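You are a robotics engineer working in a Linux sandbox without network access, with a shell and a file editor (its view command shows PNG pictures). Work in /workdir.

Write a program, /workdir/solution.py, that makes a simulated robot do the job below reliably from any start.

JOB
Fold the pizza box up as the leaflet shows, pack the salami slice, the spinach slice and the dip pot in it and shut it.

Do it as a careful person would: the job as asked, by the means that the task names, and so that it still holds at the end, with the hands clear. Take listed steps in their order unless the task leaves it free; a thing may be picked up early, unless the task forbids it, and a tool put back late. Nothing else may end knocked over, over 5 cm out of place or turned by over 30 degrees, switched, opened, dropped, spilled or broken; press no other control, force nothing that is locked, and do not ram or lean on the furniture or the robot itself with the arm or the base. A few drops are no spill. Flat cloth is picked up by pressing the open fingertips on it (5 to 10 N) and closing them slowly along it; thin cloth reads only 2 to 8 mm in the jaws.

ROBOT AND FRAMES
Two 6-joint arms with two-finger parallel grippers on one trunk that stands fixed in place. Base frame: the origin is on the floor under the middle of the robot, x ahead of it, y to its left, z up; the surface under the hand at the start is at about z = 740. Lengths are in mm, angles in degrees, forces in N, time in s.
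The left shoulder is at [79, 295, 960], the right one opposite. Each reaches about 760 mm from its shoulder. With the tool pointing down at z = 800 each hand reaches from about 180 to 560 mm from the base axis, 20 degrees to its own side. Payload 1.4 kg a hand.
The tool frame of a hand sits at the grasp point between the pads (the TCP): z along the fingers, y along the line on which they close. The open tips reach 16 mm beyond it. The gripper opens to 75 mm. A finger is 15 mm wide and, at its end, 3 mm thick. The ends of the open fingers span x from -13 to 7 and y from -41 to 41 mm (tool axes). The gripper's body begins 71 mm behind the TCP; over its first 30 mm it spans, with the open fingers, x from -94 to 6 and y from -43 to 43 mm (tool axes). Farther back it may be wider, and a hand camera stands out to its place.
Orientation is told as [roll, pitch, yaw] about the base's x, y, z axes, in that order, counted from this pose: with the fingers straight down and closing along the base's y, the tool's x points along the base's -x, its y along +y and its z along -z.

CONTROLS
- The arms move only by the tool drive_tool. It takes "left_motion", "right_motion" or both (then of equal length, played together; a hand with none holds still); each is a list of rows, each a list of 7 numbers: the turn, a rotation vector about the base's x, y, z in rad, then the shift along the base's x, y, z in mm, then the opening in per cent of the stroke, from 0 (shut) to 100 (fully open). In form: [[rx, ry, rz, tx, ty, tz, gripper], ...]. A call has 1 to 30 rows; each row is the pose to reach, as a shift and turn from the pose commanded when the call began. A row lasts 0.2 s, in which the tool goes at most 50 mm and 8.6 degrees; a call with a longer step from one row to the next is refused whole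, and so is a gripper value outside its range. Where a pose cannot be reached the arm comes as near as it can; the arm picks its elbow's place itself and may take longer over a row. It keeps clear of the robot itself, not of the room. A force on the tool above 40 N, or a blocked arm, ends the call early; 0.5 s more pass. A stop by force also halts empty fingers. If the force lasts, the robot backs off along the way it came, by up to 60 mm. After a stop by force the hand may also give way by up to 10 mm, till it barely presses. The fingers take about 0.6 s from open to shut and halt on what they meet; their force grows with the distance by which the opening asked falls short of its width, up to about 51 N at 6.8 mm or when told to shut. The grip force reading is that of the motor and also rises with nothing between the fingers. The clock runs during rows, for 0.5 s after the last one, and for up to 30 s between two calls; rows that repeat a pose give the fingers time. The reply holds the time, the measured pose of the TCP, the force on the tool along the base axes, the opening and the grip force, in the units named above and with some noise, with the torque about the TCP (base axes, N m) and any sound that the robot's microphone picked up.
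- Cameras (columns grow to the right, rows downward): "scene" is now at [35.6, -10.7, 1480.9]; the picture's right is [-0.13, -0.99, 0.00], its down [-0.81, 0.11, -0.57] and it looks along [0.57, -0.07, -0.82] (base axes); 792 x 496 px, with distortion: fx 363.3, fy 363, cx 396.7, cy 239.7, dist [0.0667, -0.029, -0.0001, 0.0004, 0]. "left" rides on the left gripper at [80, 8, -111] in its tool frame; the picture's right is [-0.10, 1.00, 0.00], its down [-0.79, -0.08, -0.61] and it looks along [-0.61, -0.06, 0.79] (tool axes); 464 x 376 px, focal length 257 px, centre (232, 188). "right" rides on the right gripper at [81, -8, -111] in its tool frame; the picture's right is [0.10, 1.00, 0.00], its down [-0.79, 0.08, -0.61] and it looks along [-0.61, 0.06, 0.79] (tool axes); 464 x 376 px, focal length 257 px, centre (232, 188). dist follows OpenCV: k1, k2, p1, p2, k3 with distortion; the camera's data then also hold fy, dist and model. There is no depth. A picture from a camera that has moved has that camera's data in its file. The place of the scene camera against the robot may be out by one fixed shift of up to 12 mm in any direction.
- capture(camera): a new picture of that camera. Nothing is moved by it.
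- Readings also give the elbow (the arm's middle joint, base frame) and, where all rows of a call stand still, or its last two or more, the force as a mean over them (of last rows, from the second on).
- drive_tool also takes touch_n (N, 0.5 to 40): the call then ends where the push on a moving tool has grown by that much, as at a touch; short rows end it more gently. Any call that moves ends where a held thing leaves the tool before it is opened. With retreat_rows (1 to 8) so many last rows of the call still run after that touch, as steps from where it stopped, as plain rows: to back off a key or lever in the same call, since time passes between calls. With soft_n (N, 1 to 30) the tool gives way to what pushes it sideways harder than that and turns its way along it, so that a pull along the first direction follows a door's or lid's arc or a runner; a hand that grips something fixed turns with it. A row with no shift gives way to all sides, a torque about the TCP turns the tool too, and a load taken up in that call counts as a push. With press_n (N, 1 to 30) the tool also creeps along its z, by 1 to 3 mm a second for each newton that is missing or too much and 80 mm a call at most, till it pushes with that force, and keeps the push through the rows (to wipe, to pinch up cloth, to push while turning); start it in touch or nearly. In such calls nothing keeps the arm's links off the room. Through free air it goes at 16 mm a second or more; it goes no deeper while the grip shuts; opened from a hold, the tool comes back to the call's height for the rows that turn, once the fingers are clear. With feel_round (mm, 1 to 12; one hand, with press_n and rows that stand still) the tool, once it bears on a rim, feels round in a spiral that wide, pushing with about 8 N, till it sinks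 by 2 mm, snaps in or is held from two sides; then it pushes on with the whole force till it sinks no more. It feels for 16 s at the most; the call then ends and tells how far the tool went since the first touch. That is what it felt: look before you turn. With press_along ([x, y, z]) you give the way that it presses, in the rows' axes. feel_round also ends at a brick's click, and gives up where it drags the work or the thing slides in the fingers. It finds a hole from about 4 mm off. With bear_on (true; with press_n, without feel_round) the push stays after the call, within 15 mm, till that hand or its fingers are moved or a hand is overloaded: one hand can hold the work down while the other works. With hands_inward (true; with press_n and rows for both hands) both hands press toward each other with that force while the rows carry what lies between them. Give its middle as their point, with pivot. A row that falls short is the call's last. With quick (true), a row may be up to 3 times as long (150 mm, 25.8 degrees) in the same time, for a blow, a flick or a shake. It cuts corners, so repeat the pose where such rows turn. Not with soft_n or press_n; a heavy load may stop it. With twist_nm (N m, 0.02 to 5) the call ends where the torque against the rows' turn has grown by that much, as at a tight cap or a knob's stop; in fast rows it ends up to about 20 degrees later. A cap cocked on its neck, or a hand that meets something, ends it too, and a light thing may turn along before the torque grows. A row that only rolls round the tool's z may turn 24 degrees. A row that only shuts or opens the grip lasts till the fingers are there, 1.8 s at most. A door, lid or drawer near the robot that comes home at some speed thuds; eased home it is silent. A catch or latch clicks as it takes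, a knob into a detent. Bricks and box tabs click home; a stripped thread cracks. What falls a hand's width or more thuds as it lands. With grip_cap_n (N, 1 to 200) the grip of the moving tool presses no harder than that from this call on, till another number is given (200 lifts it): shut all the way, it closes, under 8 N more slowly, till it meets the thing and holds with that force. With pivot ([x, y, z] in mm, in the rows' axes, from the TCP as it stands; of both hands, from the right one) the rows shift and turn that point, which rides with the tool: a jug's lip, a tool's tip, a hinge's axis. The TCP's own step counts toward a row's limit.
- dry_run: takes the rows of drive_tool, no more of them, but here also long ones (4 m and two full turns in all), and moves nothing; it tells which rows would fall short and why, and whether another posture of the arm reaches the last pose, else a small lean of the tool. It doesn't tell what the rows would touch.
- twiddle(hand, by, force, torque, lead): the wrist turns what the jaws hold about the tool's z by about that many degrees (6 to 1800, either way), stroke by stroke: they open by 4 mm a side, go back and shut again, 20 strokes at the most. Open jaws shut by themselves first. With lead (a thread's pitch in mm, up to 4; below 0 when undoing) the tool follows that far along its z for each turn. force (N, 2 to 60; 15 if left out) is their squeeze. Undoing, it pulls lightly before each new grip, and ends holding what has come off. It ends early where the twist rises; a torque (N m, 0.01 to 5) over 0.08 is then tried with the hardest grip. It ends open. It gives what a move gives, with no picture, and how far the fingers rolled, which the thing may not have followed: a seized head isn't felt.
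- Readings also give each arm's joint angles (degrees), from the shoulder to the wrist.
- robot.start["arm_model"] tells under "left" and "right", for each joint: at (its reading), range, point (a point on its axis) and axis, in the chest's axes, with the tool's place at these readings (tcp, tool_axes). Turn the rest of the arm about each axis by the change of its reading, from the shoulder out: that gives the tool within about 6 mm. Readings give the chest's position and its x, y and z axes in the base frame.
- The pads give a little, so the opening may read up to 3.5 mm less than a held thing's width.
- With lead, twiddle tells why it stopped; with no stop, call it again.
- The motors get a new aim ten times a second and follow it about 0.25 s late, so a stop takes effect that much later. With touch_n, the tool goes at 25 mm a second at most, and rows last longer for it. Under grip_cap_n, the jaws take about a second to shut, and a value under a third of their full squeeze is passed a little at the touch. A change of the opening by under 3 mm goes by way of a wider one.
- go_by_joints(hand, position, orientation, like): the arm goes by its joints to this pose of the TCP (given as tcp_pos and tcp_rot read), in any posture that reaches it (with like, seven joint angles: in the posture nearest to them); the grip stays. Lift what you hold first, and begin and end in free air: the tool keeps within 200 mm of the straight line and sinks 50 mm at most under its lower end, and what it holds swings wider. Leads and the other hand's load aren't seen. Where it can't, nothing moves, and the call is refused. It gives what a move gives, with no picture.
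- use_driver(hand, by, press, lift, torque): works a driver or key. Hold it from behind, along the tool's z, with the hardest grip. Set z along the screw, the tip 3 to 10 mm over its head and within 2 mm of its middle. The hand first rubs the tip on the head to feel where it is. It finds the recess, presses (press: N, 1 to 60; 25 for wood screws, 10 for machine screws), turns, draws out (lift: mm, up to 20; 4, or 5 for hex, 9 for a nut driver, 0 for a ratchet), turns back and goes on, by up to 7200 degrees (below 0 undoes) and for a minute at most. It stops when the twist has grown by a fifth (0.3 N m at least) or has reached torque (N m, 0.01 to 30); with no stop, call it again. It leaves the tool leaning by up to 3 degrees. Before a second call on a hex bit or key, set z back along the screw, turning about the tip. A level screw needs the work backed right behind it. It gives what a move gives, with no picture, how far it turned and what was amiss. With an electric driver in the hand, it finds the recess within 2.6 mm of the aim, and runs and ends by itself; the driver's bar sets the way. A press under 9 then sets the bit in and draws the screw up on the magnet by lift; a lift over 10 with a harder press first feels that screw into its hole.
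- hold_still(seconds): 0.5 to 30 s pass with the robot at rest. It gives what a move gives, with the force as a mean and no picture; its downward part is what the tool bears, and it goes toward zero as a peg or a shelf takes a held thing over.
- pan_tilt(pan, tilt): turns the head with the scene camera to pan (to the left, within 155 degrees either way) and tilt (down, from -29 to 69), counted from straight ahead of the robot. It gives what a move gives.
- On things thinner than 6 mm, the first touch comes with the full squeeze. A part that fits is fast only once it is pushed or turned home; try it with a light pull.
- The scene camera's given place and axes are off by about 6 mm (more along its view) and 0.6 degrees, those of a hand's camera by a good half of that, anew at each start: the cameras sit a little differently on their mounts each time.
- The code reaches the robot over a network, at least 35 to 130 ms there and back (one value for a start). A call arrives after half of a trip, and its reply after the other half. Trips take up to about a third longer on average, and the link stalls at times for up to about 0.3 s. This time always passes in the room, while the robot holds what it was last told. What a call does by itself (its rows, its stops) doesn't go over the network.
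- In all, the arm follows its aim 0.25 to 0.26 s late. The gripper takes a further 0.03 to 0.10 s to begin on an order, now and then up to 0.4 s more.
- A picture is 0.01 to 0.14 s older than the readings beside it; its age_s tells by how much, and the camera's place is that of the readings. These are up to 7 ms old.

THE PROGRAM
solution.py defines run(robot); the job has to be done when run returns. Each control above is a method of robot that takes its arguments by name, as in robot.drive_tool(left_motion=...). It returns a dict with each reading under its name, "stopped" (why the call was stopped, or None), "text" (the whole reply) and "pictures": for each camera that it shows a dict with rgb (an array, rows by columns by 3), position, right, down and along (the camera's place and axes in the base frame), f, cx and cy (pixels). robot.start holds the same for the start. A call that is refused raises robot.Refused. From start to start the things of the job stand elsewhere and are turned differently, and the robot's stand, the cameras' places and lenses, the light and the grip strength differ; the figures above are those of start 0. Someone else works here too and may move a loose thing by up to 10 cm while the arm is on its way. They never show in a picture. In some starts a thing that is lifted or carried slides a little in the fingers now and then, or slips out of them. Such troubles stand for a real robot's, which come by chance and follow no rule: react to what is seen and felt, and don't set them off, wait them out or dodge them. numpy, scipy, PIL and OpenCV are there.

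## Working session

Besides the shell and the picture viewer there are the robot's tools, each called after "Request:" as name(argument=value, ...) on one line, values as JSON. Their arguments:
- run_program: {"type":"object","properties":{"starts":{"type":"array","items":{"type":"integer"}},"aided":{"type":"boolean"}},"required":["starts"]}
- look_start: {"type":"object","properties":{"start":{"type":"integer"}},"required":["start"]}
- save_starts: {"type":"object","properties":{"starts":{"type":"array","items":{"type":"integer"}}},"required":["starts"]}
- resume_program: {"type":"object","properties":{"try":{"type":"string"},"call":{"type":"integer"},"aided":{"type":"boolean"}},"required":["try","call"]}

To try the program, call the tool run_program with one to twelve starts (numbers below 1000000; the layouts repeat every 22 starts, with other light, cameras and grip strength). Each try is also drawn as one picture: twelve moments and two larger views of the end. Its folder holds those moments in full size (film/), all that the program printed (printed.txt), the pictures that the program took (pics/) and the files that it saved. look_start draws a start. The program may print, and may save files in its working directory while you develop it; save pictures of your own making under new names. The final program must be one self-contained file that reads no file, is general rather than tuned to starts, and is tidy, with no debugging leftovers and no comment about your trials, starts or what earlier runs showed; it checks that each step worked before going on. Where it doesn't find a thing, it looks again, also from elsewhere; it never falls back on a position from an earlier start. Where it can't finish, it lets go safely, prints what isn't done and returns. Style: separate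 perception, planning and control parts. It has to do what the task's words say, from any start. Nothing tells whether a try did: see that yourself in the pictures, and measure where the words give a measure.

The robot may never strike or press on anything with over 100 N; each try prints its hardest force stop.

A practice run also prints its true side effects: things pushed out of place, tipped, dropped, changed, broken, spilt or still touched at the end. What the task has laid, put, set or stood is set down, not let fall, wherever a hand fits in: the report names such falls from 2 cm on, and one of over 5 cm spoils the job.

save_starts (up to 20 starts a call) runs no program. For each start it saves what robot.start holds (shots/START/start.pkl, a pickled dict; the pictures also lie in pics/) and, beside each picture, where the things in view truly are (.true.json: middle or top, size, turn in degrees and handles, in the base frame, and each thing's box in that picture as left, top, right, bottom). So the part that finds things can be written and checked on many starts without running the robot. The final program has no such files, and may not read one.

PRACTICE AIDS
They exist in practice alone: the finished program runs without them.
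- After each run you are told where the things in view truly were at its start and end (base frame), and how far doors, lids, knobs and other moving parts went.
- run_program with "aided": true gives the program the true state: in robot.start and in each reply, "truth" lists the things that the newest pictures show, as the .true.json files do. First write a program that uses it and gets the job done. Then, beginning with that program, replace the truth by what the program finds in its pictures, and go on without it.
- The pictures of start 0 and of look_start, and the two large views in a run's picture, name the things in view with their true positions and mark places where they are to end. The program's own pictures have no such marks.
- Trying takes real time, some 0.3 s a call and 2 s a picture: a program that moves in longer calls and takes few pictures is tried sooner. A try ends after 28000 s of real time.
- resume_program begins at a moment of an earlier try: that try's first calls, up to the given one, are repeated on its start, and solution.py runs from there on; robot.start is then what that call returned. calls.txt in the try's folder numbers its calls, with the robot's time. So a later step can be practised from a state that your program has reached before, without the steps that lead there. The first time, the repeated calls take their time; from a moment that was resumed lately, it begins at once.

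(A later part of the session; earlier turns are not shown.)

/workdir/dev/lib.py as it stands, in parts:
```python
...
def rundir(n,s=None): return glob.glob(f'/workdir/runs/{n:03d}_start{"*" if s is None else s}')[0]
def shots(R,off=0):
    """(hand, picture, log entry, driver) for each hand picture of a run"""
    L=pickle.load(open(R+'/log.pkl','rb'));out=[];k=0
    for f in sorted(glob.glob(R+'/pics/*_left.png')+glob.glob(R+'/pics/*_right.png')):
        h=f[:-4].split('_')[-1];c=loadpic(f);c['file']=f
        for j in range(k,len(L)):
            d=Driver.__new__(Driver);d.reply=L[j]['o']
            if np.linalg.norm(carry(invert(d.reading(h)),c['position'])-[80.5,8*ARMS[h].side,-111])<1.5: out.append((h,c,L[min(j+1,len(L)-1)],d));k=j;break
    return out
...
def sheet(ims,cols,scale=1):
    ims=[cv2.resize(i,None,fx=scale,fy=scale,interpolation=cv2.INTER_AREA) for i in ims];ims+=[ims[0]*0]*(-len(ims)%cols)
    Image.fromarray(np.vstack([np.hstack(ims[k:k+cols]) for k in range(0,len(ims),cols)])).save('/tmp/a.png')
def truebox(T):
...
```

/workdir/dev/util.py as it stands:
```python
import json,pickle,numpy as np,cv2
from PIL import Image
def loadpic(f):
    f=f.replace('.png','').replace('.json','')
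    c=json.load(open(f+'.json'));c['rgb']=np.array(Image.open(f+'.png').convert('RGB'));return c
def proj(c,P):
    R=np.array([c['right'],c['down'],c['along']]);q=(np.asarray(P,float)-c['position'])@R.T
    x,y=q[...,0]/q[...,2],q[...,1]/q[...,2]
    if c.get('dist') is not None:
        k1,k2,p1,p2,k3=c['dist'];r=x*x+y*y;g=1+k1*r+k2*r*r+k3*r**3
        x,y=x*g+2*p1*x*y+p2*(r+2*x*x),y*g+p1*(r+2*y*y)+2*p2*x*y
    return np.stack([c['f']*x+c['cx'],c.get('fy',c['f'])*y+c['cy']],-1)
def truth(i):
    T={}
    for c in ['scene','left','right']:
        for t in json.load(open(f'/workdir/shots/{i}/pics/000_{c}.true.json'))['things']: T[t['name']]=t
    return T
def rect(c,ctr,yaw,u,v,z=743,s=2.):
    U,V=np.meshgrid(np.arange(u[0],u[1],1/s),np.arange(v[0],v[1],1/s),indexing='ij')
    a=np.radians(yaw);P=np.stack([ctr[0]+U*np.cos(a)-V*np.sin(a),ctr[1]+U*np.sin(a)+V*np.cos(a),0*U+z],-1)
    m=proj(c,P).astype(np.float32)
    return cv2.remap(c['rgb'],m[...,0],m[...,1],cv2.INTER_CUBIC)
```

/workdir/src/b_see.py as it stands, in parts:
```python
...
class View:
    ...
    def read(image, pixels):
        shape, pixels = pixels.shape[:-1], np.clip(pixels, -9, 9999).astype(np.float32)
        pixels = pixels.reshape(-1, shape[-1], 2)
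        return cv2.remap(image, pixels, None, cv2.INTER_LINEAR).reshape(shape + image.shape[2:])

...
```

```bash
cd /workdir; cat src/e_job.py
```

```text
# =====================================================================================
# The job
# =====================================================================================

@dataclass
class Step:
    """A step of the job: how it is planned and done, the rest angles that it should leave,
    and the least that will do for the sum of the first `counted` of them."""
    title: str
    plan: object
    act: object
    leaves: dict
    least: float = 0.0
    attempts: int = 8
    counted: int = 1

    def progress(self, box):
        return sum(box.angles[name] for name in list(self.leaves)[:self.counted])


class Job:
    """The leaflet's steps in their order, each checked by looking or feeling before the next begins."""

    SURVEY = {"left": [(40, -5, 90, 83, 90, 0), (28, 14, 76, 82, 97, -90),
                       (42, 14, 76, 82, 97, 85), (48, 28, 52, 80, 90, 0)],
              "right": [(55, 12, 75, 82, 90, 0), (48, 25, 48, 80, 90, 0),
                        (42, 32, 53, 82, 85, -70), (20, 22, 64, 80, 90, 0)]}

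    def __init__(self, robot):
        self.tracker, self.room = Tracker(), Room()
        self.hands = Hands(robot, self.tracker, self.room)
        self.packed, self.variant, self.lid_height = {}, 0, np.inf
        self.roll = Step("roll the front wall", roll_task, self.roll_front,
                         {"front wall": 89, "wall top": 80, "inner wall": 100}, 72)
        self.steps = [
            *(self.flap_step(f"{side} side", 152, 85, 79) for side in HANDS),
            self.flap_step("inner wall", 0, 18, 13),
            *(self.ear_step(f"{side} front ear", 144, 78) for side in HANDS),
            self.roll,
            *(self.ear_step(f"{side} back ear", 148, 82) for side in HANDS),
            self.flap_step("lid flap", 108, 58, 48),
            *(self.flap_step(f"{side} lid wing", 160, 88, 83) for side in HANDS),
            Step("raise the lid", lambda box: raise_task(self.room, box),
                 self.raise_lid, {"back wall": 38, "lid": 34}, 27),
        ]

    @property
    def box(self):
        return self.tracker.box

    def flap_step(self, name, last, rest, least):
        return Step(f"fold the {name}", lambda box: flap_task(box, name),
                    lambda option: self.fold_flap(option, name, last), {name: rest}, least, 30)

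    def ear_step(self, name, last, least):
        return Step(f"fold the {name}", lambda box: ear_task(box, name, last + 6 * (box.angles[name] > 70)),
                    self.fold_ear, {name: least + 5}, least)

    def run(self):
        unfinished = "find the things on the table"
        try:
            self.survey()
            while self.steps:
                unfinished = self.steps[0].title
                self.fold(self.steps[0])
                self.steps.pop(0)
            unfinished = self.roll.title
            self.check_front()
            while len(self.packed) < len(FOODS):
                name = min(set(FOODS) - set(self.packed), key=lambda name: awkwardness(name, self.room.things[name][0]))
                unfinished = f"pack the {name}"
                self.persist(9, lambda: self.pack(name))
            unfinished = "shut the lid"
            self.persist(4, self.shut)
            print("The box is folded, packed and shut.")
        except Trouble as trouble:
            print(f"Not done: {unfinished}, and what comes after it ({trouble}).")
            self.hands.withdraw()
        with contextlib.suppress(Trouble):
            self.hands.park(*HANDS)

    def persist(self, attempts, attempt):
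        """Repeats an attempt till it reports success, freeing the hands after each mishap."""
        reason = "it did not hold"
        for _ in range(attempts):
            try:
                if attempt():
                    return
            except Impasse:
                raise
            except Trouble as trouble:
                reason = trouble
                self.hands.withdraw()
        raise Trouble(reason)

    # ----- looking round

    def survey(self):
        """Finds the box and what stands about it, and learns the errors of the arms from these views."""
        views = []
        for swing in (0, 12, -8):
            for hand in HANDS:
                self.hands.park(other_hand(hand))
                for q in self.SURVEY[hand]:
                    self.hands.travel(hand, np.add(q, [swing, 0, 0, 0, 0, 0]), STROKE)
                    views.append(self.hands.snap(hand))
                if hand not in self.tracker.mounts:
                    self.tracker.find_mount(views[-4:])
            if len(self.tracker.find(views[-8:])) >= 5:
                corner, leaflet, board = find_fixtures([self.tracker.prepare(view) for view in views], self.box)
                if leaflet is not None and board is not None:
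                    break
        else:
            raise Trouble("the box, the leaflet or the board was not found")
        self.room.furnish(corner, leaflet, board)
        self.tracker.leaflet = leaflet
        for name in FOODS:
            self.note_food(name, find_food(views, name, board, 200, self.support))
        self.review_board()
        for name in FOODS:
            self.locate(name)

    def support(self, where):
        """How high above the table a thing lies at a place."""
        for frame_, size in ((self.box.where, np.array([160, 170, CARD])), self.room.things["board"]):
            if (np.abs((invert(frame_) @ where)[:2, 3]) < size[:2] / 2 + 12).all():
                return size[2]
        return 0.0

    def note_food(self, name, where):
        if where is not None:
            self.room.things.pop(name, None)
            self.packed.pop(name, None)
            inside = invert(self.box.where) @ where
            if np.abs(inside[:2, 3]).max() < 80:
                self.packed[name] = inside
            else:
                self.room.things[name] = (where, FOODS[name])
        return where is not None

    def locate(self, name):
        """Looks for a food where it was last seen, then about the box and the board. Gives how far it has moved."""
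        board = self.room.things["board"]
        last = self.box.where @ self.packed[name] if name in self.packed else self.room.things.get(name, board)[0]
        for around in (last, self.box.where, board[0]):
            for views in self.hands.looks(around[:3, 3], 3):
                where = find_food(views, name, around, 200, self.support)
                if self.note_food(name, where):
                    return apart(where, last)[0]
        raise Trouble(f"the {name} was not found")

    def review_board(self):
        """Finds the board and the foods on it anew."""
        things = self.room.things
        *_, views = self.hands.looks(things["board"][0][:3, 3], 2)
        board = find_board(views, things["board"][0], (112, 112, 20))
        if board is not None:
            things["board"] = (board, BOARD)
        for name in FOODS.keys() & things.keys():
            self.note_food(name, find_food(views, name, things[name][0], 120, self.support))

    # ----- bringing the box within reach

    def arrange(self, task, later=(), elsewhere=False):
        """The best option for a task, after sliding the box to a better place if need be; None if there is none."""
        if elsewhere:
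            margin, goal = find_station(self.room, self.box, task, (), elsewhere)
            if margin > GOOD:
                self.slide_box(goal)
        for _ in range(8 * bool(task.options)):
            option = choose(self.room, task, self.box.where)
            fits = self.room.space(task.cloud, task.needs, self.box.where) > 2
            if fits and option.margin >= GOOD:
                return option
            margin, goal = find_station(self.room, self.box, task, [plan() for plan in later])
            if fits and option.margin > max(ENOUGH, margin - 2):
                return option
            if margin < ENOUGH:
                break
            self.slide_box(goal)
        return None

    def slide_box(self, goal):
        hands, start = self.hands, self.box.where
        hand, key, path = plan_slide(self.room, self.box, goal)
        if len(path) < 2:
            raise Trouble("the box cannot be moved")
        hands.park(other_hand(hand))
        loose = key.but(squeeze=0)
        hands.approach(hand, loose.idle(70), loose.idle(0 if key.squeeze else 8))
        hands.do(hand, [key.but(gap=12, squeeze=0), key, key, key] if key.squeeze else key.touchdown())
        keys = [key.placed(invert(start) @ place) for place in path]
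        drag = -0.5 * key.force[2] * unit(keys[-1].point - key.point + 1e-6 * X)
        end = keys[-1].but(squeeze=0)
        keys = [each.but(force=each.force + drag) for each in keys + keys[-1:] * 3]
        hands.do(hand, [*keys, end, end.idle(), end.idle(4), end.idle(70)], 15)
        self.tracker.expect(replace(self.box, where=path[-1]))
        hands.measure()

    # ----- folding

    def fold(self, step):
        """Does a step again and again till its creases are seen to rest where they should,
        or nearly there at the last attempts. After two mishaps it is done elsewhere."""
        def later_task(count):
            box = self.box
            for each in self.steps[:count]:
                box = box.folded(each.leaves)
            return lambda: self.steps[count].plan(box)

        def attempt():
            if self.hands.doubted:
                self.hands.measure(*step.leaves)
            task, before = step.plan(self.box).varied(self.variant), step.progress(self.box)
            elsewhere = len(mishaps) > 1
            if elsewhere:
                mishaps.clear()
            option = self.arrange(task, [later_task(count) for count in range(1, min(3, len(self.steps)))], elsewhere)
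            if not option:
                raise Impasse("there is no place for the box at which the hands can do it")
            try:
                self.hands.park(option.hand if option.holds else other_hand(option.hand))
                step.act(option)
                self.tracker.expect(self.box.folded(step.leaves))
            except Trouble as trouble:
                print(f"Trying to {step.title}: {trouble}.")
                mishaps.append(trouble)
                self.hands.withdraw()
            self.hands.measure(*step.leaves)
            self.variant += step.progress(self.box) < before + 4
            return step.progress(self.box) >= step.least - 5 * (next(attempts_left) <= 4)

        self.variant, mishaps, attempts_left = 0, [], itertools.count(step.attempts, -1)
        self.persist(step.attempts, attempt)
        if step is self.roll:
            for _ in range(2):
                if self.hands.clicks < 2:  # the wall stands by friction alone
                    self.persist(step.attempts, attempt)
            self.tracker.lock(Roll.LATCHED)

    def check_front(self):
        """Rolls the front wall once more if it has worked loose."""
        self.tracker.lock({})
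        self.persist(2, lambda: self.hands.measure(*self.roll.leaves) or True)
        if self.roll.progress(self.box) < self.roll.least:
            self.fold(self.roll)
        self.tracker.lock(Roll.LATCHED)

    def fold_flap(self, option, name, last):
        """Crimps a panel that lies low; strokes a higher one far over, as it springs back by a good third."""
        hands, hand, flap, rest = self.hands, option.hand, option.move, self.box.angles[name]
        low, further = rest < 27, (7 if flap.stiff else 2) * (rest > 72)
        hands.approach(hand, flap.hover(), (flap.straddle(self.variant) if low else flap.reach(rest)).idle(8))
        for keys, grip in flap.crimp(self.variant) if low else flap.stroke(rest, last + further):
            hands.do(hand, keys, 45 if low and not flap.stiff else 30, grip_cap_n=grip)
        if keys[-1].gap < 30:
            hands.wait(2 + 0.85 * further)
        hands.do(hand, flap.release(keys))

    def fold_ear(self, option):
        hands, hand, ear = self.hands, option.hand, option.move
        hands.hold(other_hand(hand), option.holds[0])
        hands.approach(hand, ear.hover(), ear.reach()[0].idle(26))
        hands.do(hand, ear.reach(), 15)
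        hands.grip(hand, 0)
        if hands.gap(hand) < 1:
            raise Trouble("the ear is not in the jaws")
        hands.do(hand, ear.fold(ear.first, ear.last))
        hands.wait(8)
        hands.do(hand, ear.leave(), 15)
        hands.park(hand)
        hands.let_go()

    def roll_front(self, option):
        """Rolls the double wall; the other hand first holds the box, then presses the tabs into their slots."""
        hands, hand, roll = self.hands, option.hand, option.move
        helper, (hold, press) = other_hand(hand), option.holds
        hands.hold(helper, hold)
        hands.approach(hand, *roll.come)
        hands.clicks = 0
        hands.do(hand, roll.up, 12)
        hands.do(hand, roll.over, 12)
        for _ in range(6):
            with contextlib.suppress(Trouble):
                hands.do(hand, roll.seat(hands.gap(hand), hands.tip(hand)[2, 3] - TABLE), 12)
            if hands.gap(hand) < 13 and hands.tip(hand)[2, 3] < TABLE + 22:
                break
        before = hands.tip(hand)[:3, 3]
        hands.let_go()
        shifted = shift((hands.tip(hand)[:3, 3] - before) * [1, 1, 0]) @ self.box.where
        self.tracker.expect(Box(shifted, self.box.angles).folded(Roll.PINCHED))
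        self.press_tabs(helper, press)
        hands.park(helper)
        hands.do(hand, roll.leave, 12)

    def press_tabs(self, hand, press):
        """Presses on the rolled wall harder and harder, and then a little to either side, till both tabs click home."""
        hands = self.hands
        hands.approach(hand, press.idle(50), unsure=4)
        for spot in (press, press.moved(3 * Y), press.moved(-3 * Y)):
            hands.do(hand, [spot.idle(8)], 20)
            hands.settle(hand, spot.idle(8), self.box.where)
            for force in (0, 4, 8, 14, 18, 22, 25, 28, 30, 31, 32):
                if hands.clicks < 2:
                    hands.do(hand, [spot.but(force=-force * UP)], 8)
                    hands.wait(0.5 + force / 10)
            hands.do(hand, [spot.idle(), spot.idle(40)], 15)
            if hands.clicks >= 2:
                break

    def raise_lid(self, option):
        hands, hand, move = self.hands, option.hand, option.move
        hands.hold(other_hand(hand), option.holds[0])
        hands.approach(hand, *move.come)
        for keys in (move.lift, move.push, move.leave):
            hands.do(hand, keys, 15)
        hands.let_go()

    def shut(self):
        """True once the lid has been felt to lie level with the walls, and is seen to stay down."""
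        self.lid_height = np.inf
        self.fold(Step("shut the lid", shut_task, self.shut_lid, {"back wall": 87, "lid": 93}, Shut.TUCKED, 5, 2))
        return self.lid_height < 58

    def shut_lid(self, option):
        """One hand keeps the back wall up while the other tucks the flap in; a tucked lid is pressed home."""
        hands, hand, move = self.hands, option.hand, option.move
        if not option.holds:
            hands.hold(hand, move)
            hands.wait(25)
            self.lid_height = hands.tip(hand)[2, 3] - TABLE
            hands.let_go()
            return
        helper, tuck = other_hand(hand), option.holds[0]
        hands.approach(helper, *tuck.come)
        hands.do(helper, [tuck.stop], 10)
        hands.holding = {helper: tuck.stop.placed(self.box.where)}
        hands.go(hand, move.hover)
        hands.do(hand, move.push, 15)
        hands.holding = {hand: move.push[-1].placed(self.box.where)}
        hands.do(helper, [tuck.stop.moved(-30 * Y), tuck.come[0]], 15)
        self.tracker.expect(Box(self.box.where @ shift(-8 * Y), self.box.angles).folded(Shut.UPRIGHT))
        hands.measure("lid", "lid flap")
        hover, near, *bend = tuck.bend(self.box.angles["lid"], self.box.angles["lid flap"])
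        hands.go(helper, hover)
        hands.do(helper, [near], 15)
        hands.settle(helper, near, self.box.where, 2.5)
        hands.do(helper, bend, 12)
        hands.holding = {helper: tuck.horn.placed(self.box.where)}
        hands.do(hand, move.cross, 15)
        hands.holding = {hand: move.press.placed(self.box.where)}
        hands.do(helper, tuck.leave, 6)
        hands.wait(25)
        hands.let_go()

    # ----- packing

    def pack(self, name):
        """Puts a food into the box; true once it is seen to lie there."""
        hands = self.hands
        if hands.doubted:
            hands.measure()
        if self.locate(name) > 18:
            self.review_board()
        if name in self.packed:
            return True
        option = self.arrange(pack_task(self.room, self.box, name, self.packed), [lambda: shut_task(self.box)])
        if not option:
            self.relay(name)
            return False
        self.put_in(option.hand, option.move, name, self.pick(option.hand, option.move, name))
        self.note_food(name, self.box.where @ option.move.slot)
        hands.measure()
        self.locate(name)
        return name in self.packed

    def relay(self, name):
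        """Lays a food that no hand can pack from where it lies in a handier place on the board."""
        option = self.arrange(relay_task(self.room, self.box, name))
        if not option:
            raise Trouble(f"the {name} cannot be reached")
        hand, move, board = option.hand, option.move, self.room.things["board"][0]
        source = self.pick(hand, move, name)
        self.hands.play({hand: move.way(hand, source, board)}, np.eye(4), 15)
        self.check_grip(hand, move)
        self.set_down(hand, move.down, board)
        self.note_food(name, board @ move.slot)

    def pick(self, hand, move, name):
        """Grips a food after a close look, which tells best where it lies between the jaws, and gives that place."""
        hands, where, across = self.hands, self.room.things[name][0], move.grasp.axes[:, 1] * [1, 1, 0]
        hands.park(other_hand(hand))
        hands.travel(hand, ARMS[hand].joints(where @ move.wide.idle(60).tip()), STROKE)
        seen = find_food([self.tracker.prepare(hands.snap(hand))], name, where, 24, self.support)
        if seen is None or apart(seen, where)[0] > 22 or abs(sind(yaw_of(seen) - yaw_of(where))) > 0.2:
            raise Trouble(f"the {name} is not where it was")
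        offset = invert(where) @ seen
        where = where @ pose(turn(UP, (yaw_of(offset) + 90) % 180 - 90), across * (across @ offset[:3, 3]))
        hands.play({hand: [move.wide.idle(28)]}, where)
        hands.settle(hand, move.wide.idle(28), where, 2)
        hands.play({hand: [move.wide] * 2}, where, 8)
        hands.grip(hand, 0, grip_cap_n=14)
        self.check_grip(hand, move)
        return where

    def check_grip(self, hand, move):
        if abs(self.hands.gap(hand) - move.grasp.gap) > 12:
            raise Trouble("the food is not in the jaws")

    def slippage(self, hand, move, name):
        """How far the gripped food is seen to lie along the pads from where it should, in its own frame."""
        meant, along = self.hands.tip(hand) @ invert(move.grasp.tip()), unit(np.cross(move.grasp.axes[:, 1], UP))
        seen = find_food([self.tracker.prepare(self.hands.snap(hand))], name, meant, 24, lambda _: meant[2, 3] - TABLE)
        return NOWHERE if seen is None else along * np.clip(along @ carry(invert(meant), seen[:3, 3]), -25, 25)

    def put_in(self, hand, move, name, source):
        """Sets the gripped food down in the box, or back where it lay if the box has gone."""
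        hands, way = self.hands, move.way(hand, source, self.box.where)
        try:
            hands.play({hand: way}, np.eye(4), 15)
            self.check_grip(hand, move)
            hands.make_sure(hand, load=move.load)
            down = move.down.moved(-move.slot[:3, :3] @ self.slippage(hand, move, name))
            hands.do(hand, [down.idle(move.lift), down.idle(62)], 15)
            hands.settle(hand, down.idle(62), self.box.where)
        except Trouble:
            self.check_grip(hand, move)
            reached = np.argmin([apart(key.tip(), hands.tip(hand))[0] for key in way])
            hands.play({hand: way[reached::-1]}, np.eye(4), 15)
            self.set_down(hand, move.grasp, source)
            raise
        self.set_down(hand, down, self.box.where)

    def set_down(self, hand, key, where):
        """Lowers a food till it bears on what is under it before the jaws open."""
        loose = key.idle().but(gap=max(key.gap, self.hands.gap(hand)) + 8, squeeze=0)
        self.hands.play({hand: [key.idle(8), key.idle(2), *[key.idle(-1)] * 2]}, where, 10)
        self.hands.play({hand: [*[loose] * 4, loose.idle(80)]}, where, 12)


def run(robot):
    Job(robot).run()
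```

```bash
cd /workdir; sed -n 1,86p src/b_see.py; sed -n 128,146p src/b_see.py; sed -n 228,285p src/b_see.py; sed -n 348,470p src/b_see.py
```

```text
# =====================================================================================
# Perception
# =====================================================================================

def ramp(values, none, full):
    """Rises evenly from 0 at `none` to 1 at `full`."""
    return np.clip((values - none) / (full - none), 0, 1)


class View:
    """A hand camera's picture and that camera's pose (x right, y down, z ahead)."""

    def __init__(self, picture, hand, motors, gaps):
        """Colours are balanced on the gripper's grey body, which every picture shows."""
        self.hand, self.motors, self.gaps = hand, motors, gaps
        self.camera = pose(np.column_stack([picture[axis] for axis in ("right", "down", "along")]), picture["position"])
        self.focus, self.centre = picture["f"], np.array([picture["cx"], picture["cy"]]) - 0.5
        rgb = cv2.GaussianBlur(np.asarray(picture["rgb"], np.float32), (0, 0), 0.6)
        grey_gripper = np.median(rgb[-32:-4, 150:-150], axis=(0, 1)) * [1, 1, 0.96]
        self.rgb = (rgb * grey_gripper.mean() / grey_gripper / 185).astype(np.float32)
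        red, green, blue = np.moveaxis(self.rgb + 0.005, -1, 0)
        self.grey = ramp(blue / red, 0.73, 0.89)
        self.white = self.grey * ramp(blue, 0.36, 0.52)
        self.wood = red * ramp(green / red, 0.66, 0.74) * ramp(blue / red, 0.85, 0.75) * ramp(blue / green, 0.6, 0.7)
        self.paleness = (blue - 0.45 * red) / 0.4
        self.free = np.ones(red.shape, np.float32)

    def project(self, points, where=np.eye(4)):
        """Pixels of points given in the frame `where`; far outside the picture if behind the camera."""
        local = carry(invert(self.camera) @ where, points)
        return self.centre + self.focus * local[..., :2] / np.maximum(local[..., 2:], 1)

    def rays(self, pixels, where=np.eye(4)):
        """The camera's place and the rays through pixels, in the frame `where`."""
        camera, flat = invert(where) @ self.camera, (pixels - self.centre) / self.focus
        return camera[:3, 3], flat @ camera[:3, :2].T + camera[:3, 2]

    @staticmethod
    def read(image, pixels):
        shape, pixels = pixels.shape[:-1], np.clip(pixels, -9, 9999).astype(np.float32)
        pixels = pixels.reshape(-1, shape[-1], 2)
        return cv2.remap(image, pixels, None, cv2.INTER_LINEAR).reshape(shape + image.shape[2:])

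    def shows(self, pixels):
        return self.read(self.free, pixels) > 0.99

    def hide(self, points):
        """Leaves out the part of the picture that a convex thing covers."""
        points = points[carry(invert(self.camera), points)[:, 2] > 15]
        if len(points) > 2:
            hull = cv2.convexHull(self.project(points).astype(np.int32))
            cv2.fillConvexPoly(self.free, hull, 0)
            cv2.polylines(self.free, [hull], True, 0, 6)

    def hide_balls(self, middles, radii):
        for middle, radius in zip(middles, radii):
            self.hide(middle + (radius + 4) * unit(grid(*[[-1, -0.3, 0.3, 1]] * 3)))

    def hide_hand(self, tip, gap):
        finger = np.array([(x, y, z) for x, z, back in ((6, 0, 3), (-6, 0, 3), (6, -72, 25), (-80, -82, 25))
                           for y in (0, back)], float)
        for side in (-1, 1):
            self.hide(carry(tip, (finger + gap / 2 * Y) * [1, side, 1]))
        self.hide(carry(tip, grid([-94, 8], [-gap / 2 - 45, gap / 2 + 45], [-66, -140])))


def find_fingertips(views, expected):
    """Pixels of the two open fingertips, which stay dark while the background changes from view to view."""
    zoom, span = 4, 30
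    brightest, found = np.max([view.rgb[..., 0] for view in views], 0), []
    for middle in expected + [0, 8]:
        pixels = middle + grid(*[np.arange(-span, span, 1 / zoom)] * 2)[:, ::-1].reshape(2 * span * zoom, -1, 2)
        patch = View.read(brightest, pixels)
        finger = np.percentile(patch, 5)
        around = cv2.dilate(cv2.blur(patch, (9, 9)), np.ones((31, 31)))
        dark = (patch < (finger + around) / 2) & (patch < 0.75) | (around < 1.5 * finger)
        _, labels, sizes, _ = cv2.connectedComponentsWithStats(dark.astype(np.uint8))
        if len(sizes) < 2:
            return None
        blob = pixels[labels == 1 + sizes[1:, cv2.CC_STAT_AREA].argmax()]
        found.append(blob[:50 * zoom ** 2].mean(0))
    return np.array(found)


        shows = shown[:, len(steps) // 2 - 6] & shown[:, len(steps) // 2 + 6]
        return shows, shows & (likely.max(1) > 0.08), pixels + offset[:, None] * normals, normals


def search_shape(probes, around, spans, step, doubt=0.3):
    """The place near `around` (within spans of x, y and yaw) at which a shape shows best, and its score.
    Each probe is a view, an image that is bright on the shape, points on its rim and steps into it."""
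    moves = grid(*(np.arange(-(span // size), span // size + 1) * size
                   for span, size in zip(spans, (step, step, step / 2.5))))
    places = around @ on_table(*moves.T, -TABLE)
    scores = -((moves / np.maximum(spans, 1)) ** 2).sum(1)
    for view, image, rim, inward in probes:
        for part in np.array_split(np.arange(len(places)), 1 + len(places) // 1000):
            inside, outside = (view.project(rim + sense * inward, places[part]) for sense in (1, -1))
            contrast = view.read(image, inside) - view.read(image, outside)
            scores[part] += ((contrast - doubt) * view.shows(inside) * view.shows(outside)).sum(1)
    return places[scores.argmax()], scores.max()


class Tracker:
    """One Gaussian belief about the box's place, its creases, and the errors of both arms and their cameras."""

    CREASES = [name for name in PANELS if name != "floor" and not name.endswith("tab")]
    PLACE, ANGLES, ERRORS = slice(0, 3), slice(3, 17), {"left": slice(17, 32), "right": slice(32, 47)}
    FINGERTIPS = np.array([[4, -39.5, -1.5], [4, 39.5, -1.5]])

    def __init__(self):
        self.state = np.r_[350, np.zeros(46)]
        self.covariance = np.diag(np.r_[[0.3] * 17, Arm.ERROR_SPREADS, Arm.ERROR_SPREADS] ** 2)
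        self.mounts, self.leaflet, self.locked = {}, None, np.zeros(len(self.state), bool)
        self.calibrate_arms()

    @property
    def box(self):
        return self.box_at(self.state)

    def box_at(self, state):
        return Box(on_table(*state[self.PLACE])).folded(dict(zip(self.CREASES, state[self.ANGLES])))

    def camera_at(self, state, view):
        arm, errors = copy.copy(ARMS[view.hand]), state[self.ERRORS[view.hand]]
        arm.calibrate(errors)
        askew = about(self.FINGERTIPS.mean(0), from_vector(errors[12:]))
        return arm.forward(arm.from_motors(view.motors[view.hand])) @ askew @ self.mounts[view.hand]

    def calibrate_arms(self):
        for hand, arm in ARMS.items():
            arm.calibrate(self.state[self.ERRORS[hand]].copy())

    def find_mount(self, views):
        """Shifts a camera on its hand till the open fingertips show where they do in its first pictures."""
        view = views[0]
        nominal = invert(IDEAL_ARMS[view.hand].forward(view.motors[view.hand])) @ view.camera

        def fingertips(by):
            view.camera = shift(by) @ nominal
            return view.project(self.FINGERTIPS)

        found = find_fingertips(views, fingertips(NOWHERE))
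        by = NOWHERE if found is None else least_squares(lambda by: (fingertips(by) - found).ravel(), NOWHERE).x
        self.mounts[view.hand] = shift(by) @ nominal

    def prepare(self, view):
        """Places a view's camera and leaves the robot itself out of its picture."""
        view.camera, other = self.camera_at(self.state, view), ARMS[other_hand(view.hand)]
        view.free[:] = 1
        view.hide_hand(view.camera @ invert(self.mounts[view.hand]), view.gaps[view.hand])
        view.hide_balls(other.balls(other.from_motors(view.motors[other.name]), view.gaps[other.name]), other.radii)
        view.hide(grid(*np.linspace(*BEAM, 9).T))
        if self.leaflet is not None:
            view.hide(carry(self.leaflet, grid(np.linspace(-215, 215, 9), np.linspace(-4, 285, 9)) @ [X, LEAFLET_FACE]))
        return view

    def expect(self, box):
        angles = [box.angles[name] for name in self.CREASES]
        self.state = np.r_[box.where[:2, 3], yaw_of(box.where), angles, self.state[self.ANGLES.stop:]]



def rectangle(size, height, step):
    """Points on a level rectangle's rim, and steps into it."""
    rim, inward = [], []
    for across, along in ((X, Y), (-X, Y), (Y, X), (-Y, X)):
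        half = np.r_[size[:2], 0] / 2
        for t in np.arange(step / 2 - half @ along, half @ along, step):
            rim.append(half * across + t * along + height * UP)
            inward.append(-across)
    return np.array(rim), np.array(inward)


def find_shape(views, image, rim, inward, around, spans, doubt):
    """The place of a large shape, sought coarsely and then finely, or None."""
    for step, reach in ((16, 12), (4, 5)):
        probes = [(view, image(view), rim, reach * inward) for view in views]
        around, score = search_shape(probes, around, spans, step, doubt)
        spans = np.minimum(spans, (52, 52, 10))
    return around if score > 4 else None


def find_board(views, around, spans):
    rim, inward = rectangle(BOARD, BOARD[2], 30)
    return find_shape(views, lambda view: -np.log(view.wood + view.white + 0.2), rim, inward, around, spans, 0.15)


def find_fixtures(views, box):
    """The table's near right corner and the leaflet's foot (x along them, y away from the robot), and the board."""
    for view in views:
        for panel in PANELS.values():
            view.hide(carry(box.where, panel.corners))
    wall = find_shape(views, lambda view: 0.2 * view.wood - view.grey, grid([0], np.arange(-180, 181, 15), [0]), -X,
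                      on_table(600, -350, -67), (240, 240, 39), 0.3)
    if wall is None:
        return None, None, None
    rows = (invert(wall) @ box.where)[1, 3] - np.arange(0, 400, 5)
    ground = grid(np.arange(-1000, -10, 15), rows, [0]).reshape(-1, len(rows), 3)
    woodiness = sum(((view.read(view.wood, pixels) - 0.4) * view.shows(pixels)).sum(0)
                    for view in views for pixels in [view.project(ground, wall)])
    corner = wall @ shift(rows[np.cumsum(woodiness - 0.1).argmax()] * Y)
    foot, side = grid(np.arange(-195, 196, 30), [0], [0]), np.arange(20, 150, 30)[:, None] * LEAFLET_FACE
    leaflet = find_shape(views, lambda view: view.white, np.vstack([foot, side - 210 * X, side + 210 * X]),
                         np.repeat([LEAFLET_FACE, X, -X], [len(foot), len(side), len(side)], 0),
                         corner @ shift([-580, 440, 0]), (360, 180, 25), 0.3)
    return corner, leaflet, find_board(views, corner @ shift([-220, 250, 0]), (200, 280, 90))


def food_images(view, name):
    """Where a picture has the colours of a slice or of the pot's label, and those that only this food has."""
    red, green, blue = np.moveaxis(view.rgb + 0.02, -1, 0)
    if name == "dip pot":
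        label = ramp(green / red, 1.1, 1.3) * ramp(blue / red, 0.9, 1.05)
        return label, label
    table = np.median(np.r_[(green - blue)[view.wood > 0.35], [0.13] * 3000])
    baked = np.maximum(ramp(green - blue, 1.15 * table, 1.65 * table),
                       ramp(red - blue, 3 * table, 3.6 * table)).astype(np.float32)
    if name == "salami slice":
        return baked, ramp(green / red, 0.58, 0.48)
    leaves = ramp(green / red, 1.0, 1.15) * ramp(blue / red, 0.95, 0.8)
    return np.maximum(baked, leaves), leaves


SLICE = np.vstack([grid([-24.5, 24.5], [-56, 52], [0, 17]), grid([-24, 24], [54], [15]), grid([-22, 22], [48], [20])])
LABEL = turn(UP, np.arange(0, 360, 10)) @ [21, 0, 24]


def silhouette(view, solid, where, reach):
    """Points round a convex solid as a view shows it, and steps into it."""
    pixels = view.project(solid, where)
    hull = cv2.convexHull(pixels.astype(np.float32), returnPoints=False)[:, 0]
    hull = np.r_[hull, hull[0]]
    lengths = np.r_[0, np.cumsum(np.linalg.norm(np.diff(pixels[hull], axis=0), axis=1))]
    rim = np.column_stack([np.interp(np.linspace(0, lengths[-1], 50), lengths, axis) for axis in solid[hull].T])
    across = unit(np.cross(np.gradient(rim, axis=0), rim - view.rays(view.centre, where)[0]) + 1e-9)
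    return rim, reach * across * np.sign((across * (solid.mean(0) - rim)).sum(1))[:, None]


def find_food(views, name, around, span, support):
    """The pose of a food's underside within `span` of `around`, or None.
    `support` tells how high things lie at a place."""
    solid, swing = (LABEL, 0) if name == "dip pot" else (SLICE, 90)
    marks = grid([-12, -6, 0, 6, 12], np.linspace(-0.3, 0.3, 9) * FOODS[name][1], [solid[1, 2]])
    images = [food_images(view, name) for view in views]

    def fit(start, reach, spans, step):
        return search_shape([(view, shape, *silhouette(view, solid, start, reach))
                             for view, (shape, _) in zip(views, images)],
                            start, spans, step, 0.15)

    rim, inward = rectangle(FOODS[name], solid[1, 2], 12) if swing else (LABEL, -unit(LABEL * [1, 1, 0]))
    probes = [probe for view, (shape, own) in zip(views, images)
              for probe in ((view, shape, rim, 7 * inward), (view, own, marks + 25 * X, -25 * X))]
    around = on_table(*around[:2, 3], yaw_of(around), support(around))
    around = search_shape(probes, around, (span, span, swing), 8, 0.15)[0]
    starts = [fit(around @ on_table(0, 0, flip, -TABLE), 4, (24, 24, swing / 8), 4)[0] for flip in {0, 2 * swing}]
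    where, score = max((fit(start, 2, (4, 4, swing / 40), 1) for start in starts), key=lambda found: found[1])
    pixels = [view.project(marks, where) for view in views]
    marked = max((view.read(own, at) * view.shows(at)).mean() for view, (_, own), at in zip(views, images, pixels))
    return where if score > 5 and marked > 0.1 else None
```

```bash
cd /workdir; for s in 228 231 220; do ls runs/099_start$s; ls runs/099_start$s/pics | grep png | wc -l; ls runs/099_start$s/pics | grep png | tail -24 | tr '\n' ' '; echo; tail -22 runs/099_start$s/calls.txt | cut -c1-150; done
```

```text
calls.txt
film
film.png
pics
printed.txt
solution.py
228
917_left.png 921_right.png 925_left.png 929_right.png 932_left.png 938_left.png 939_left.png 946_left.png 948_left.png 950_left.png 952_left.png 954_left.png 958_right.png 961_left.png 965_right.png 969_left.png 973_right.png 976_left.png 980_right.png 983_left.png 987_right.png 990_left.png 994_right.png 997_left.png 
963 2544.3 s drive_tool
964 2544.3 s capture
965 2547.0 s drive_tool
966 2550.9 s drive_tool
967 2550.9 s capture
968 2558.6 s drive_tool
969 2558.7 s capture
970 2560.3 s drive_tool
971 2561.1 s drive_tool
972 2561.8 s drive_tool
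973 2562.6 s drive_tool
974 2564.3 s drive_tool
975 2570.7 s drive_tool
976 2573.1 s drive_tool
977 2573.2 s capture
978 2576.2 s drive_tool
979 2576.2 s capture
980 2585.3 s drive_tool
981 2585.3 s capture
982 2588.0 s drive_tool
983 2590.6 s drive_tool
984 2594.6 s drive_tool
calls.txt
film
film.png
pics
printed.txt
solution.py
182
772_left.png 775_right.png 786_left.png 789_right.png 792_left.png 798_left.png 800_left.png 802_left.png 806_right.png 809_left.png 813_right.png 817_left.png 821_right.png 824_left.png 828_right.png 831_left.png 835_right.png 838_left.png 842_right.png 846_left.png 850_right.png 853_left.png 857_right.png 860_left.png 
782 1973.6 s drive_tool
783 1973.7 s capture
784 1980.0 s drive_tool
785 1986.6 s drive_tool
786 1986.7 s capture
787 1989.4 s drive_tool
788 1994.9 s drive_tool
789 1999.2 s drive_tool
790 1999.2 s capture
791 2005.6 s drive_tool
792 2012.0 s drive_tool
793 2012.1 s capture
794 2014.8 s drive_tool
795 2020.4 s drive_tool
796 2024.6 s drive_tool
797 2024.7 s capture
798 2031.2 s drive_tool
799 2037.6 s drive_tool
800 2037.7 s capture
801 2040.4 s drive_tool
802 2043.0 s drive_tool
803 2047.5 s drive_tool
calls.txt
film
film.png
pics
printed.txt
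solution.py
201
841_left.png 844_right.png 847_left.png 855_left.png 857_left.png 859_left.png 862_right.png 869_right.png 870_right.png 880_right.png 883_left.png 885_left.png 887_left.png 895_left.png 897_left.png 900_right.png 902_right.png 913_right.png 915_right.png 928_right.png 930_right.png 932_right.png 940_right.png 942_right.png 
858 2186.4 s drive_tool
859 2212.1 s hold_still
860 2213.9 s drive_tool
861 2236.4 s drive_tool
862 2243.3 s drive_tool
863 2249.5 s drive_tool
864 2252.6 s drive_tool
865 2252.6 s capture
866 2258.6 s drive_tool
867 2258.7 s capture
868 2270.8 s drive_tool
869 2270.9 s capture
870 2274.0 s drive_tool
871 2299.6 s hold_still
872 2301.4 s drive_tool
873 2321.4 s drive_tool
874 2328.0 s drive_tool
875 2334.6 s drive_tool
876 2334.7 s capture
877 2341.5 s drive_tool
878 2341.6 s capture
879 2354.8 s drive_tool
```

```bash
cd /workdir; cat > /tmp/s1.py <<'E'
exec(open('/workdir/dev/lib.py').read())
def last(R,n):
    F=sorted(glob.glob(R+'/pics/*_left.png')+glob.glob(R+'/pics/*_right.png'),key=lambda f:int(f.split('/')[-1].split('_')[0]));return F[-n:]
def lab(f):
    im=np.array(Image.open(f).convert('RGB'));cv2.putText(im,f.split('/')[-1],(5,18),0,.6,(255,0,0),2);return im
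sheet([lab(f) for f in last(rundir(99,228),3)+last(rundir(99,231),3)],3)
import shutil;shutil.copy('/tmp/a.png','/tmp/b.png')
sheet([lab(f) for f in last(rundir(99,220),36)[:30]],6,.62)
E
dev/py /tmp/s1.py; grep -n "def \|^class " src/c_plan.py | sed -n '/awkward/,$p' | head -5;  sed -n '/^class Carry/,/^class Shut/p' src/c_plan.py | head -5; grep -n "def \|^class " src/c_plan.py | tail -40
```

```text
870:def awkwardness(name, places):
877:def relay_task(room, box, name):
899:def viewpoint(room, target, earlier, postures_now, obstacles):
class Carry:
    """A food is gripped across its width, carried level, and set down in its slot in the box or on the board."""

    SLOTS = {"dip pot": [(0, -54)], "slice": [(-43, 29), (43, 29)]}

528:    def score(self, margin=None):
534:class Task:
545:    def varied(self, variant):
552:def cloud_of(*boxes):
556:def standing(*boxes):
562:def hand_room(hand, keys, points, first=6):
569:def clear_of(points, keys):
573:def floor_holds(force, rows, *boxes):
582:def options_for(moves, walls=()):
588:def flap_task(box, name):
599:def ear_task(box, name, last):
609:def roll_task(box):
622:def raise_task(room, box):
624:    def check(option, place):
634:def shut_task(box):
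647:def best_hold(room, hand, holds, where, others, at_last):
662:def choose(room, task, where):
681:def slide_path(start, goal):
685:class Ways:
690:    def __init__(self, room, box):
701:    def first_leg(self, index):
711:def find_station(room, box, task, later, elsewhere=False):
714:    def ratings(task, places):
717:    def try_out(batch, count):
749:def plan_slide(room, box, goal):
776:class Carry:
781:    def __init__(self, size, grasp, slot, lift=78.0):
787:    def outline(self):
790:    def way(self, hand, food, goal):
800:    def margin(self, room, hand, food, goal, walls):
807:    def takes_up(self, hand, food):
814:def grasps_of(name, skews=(0,), shorts=(-15, 0, 15, 30)):
826:def touches_of(name):
832:def reaching(room, name, grasps, costs, count):
844:def carry_task(room, box, name, options, goal=None):
848:    def check(option, place):
856:def pack_task(room, box, name, packed):
870:def awkwardness(name, places):
877:def relay_task(room, box, name):
899:def viewpoint(room, target, earlier, postures_now, obstacles):
```

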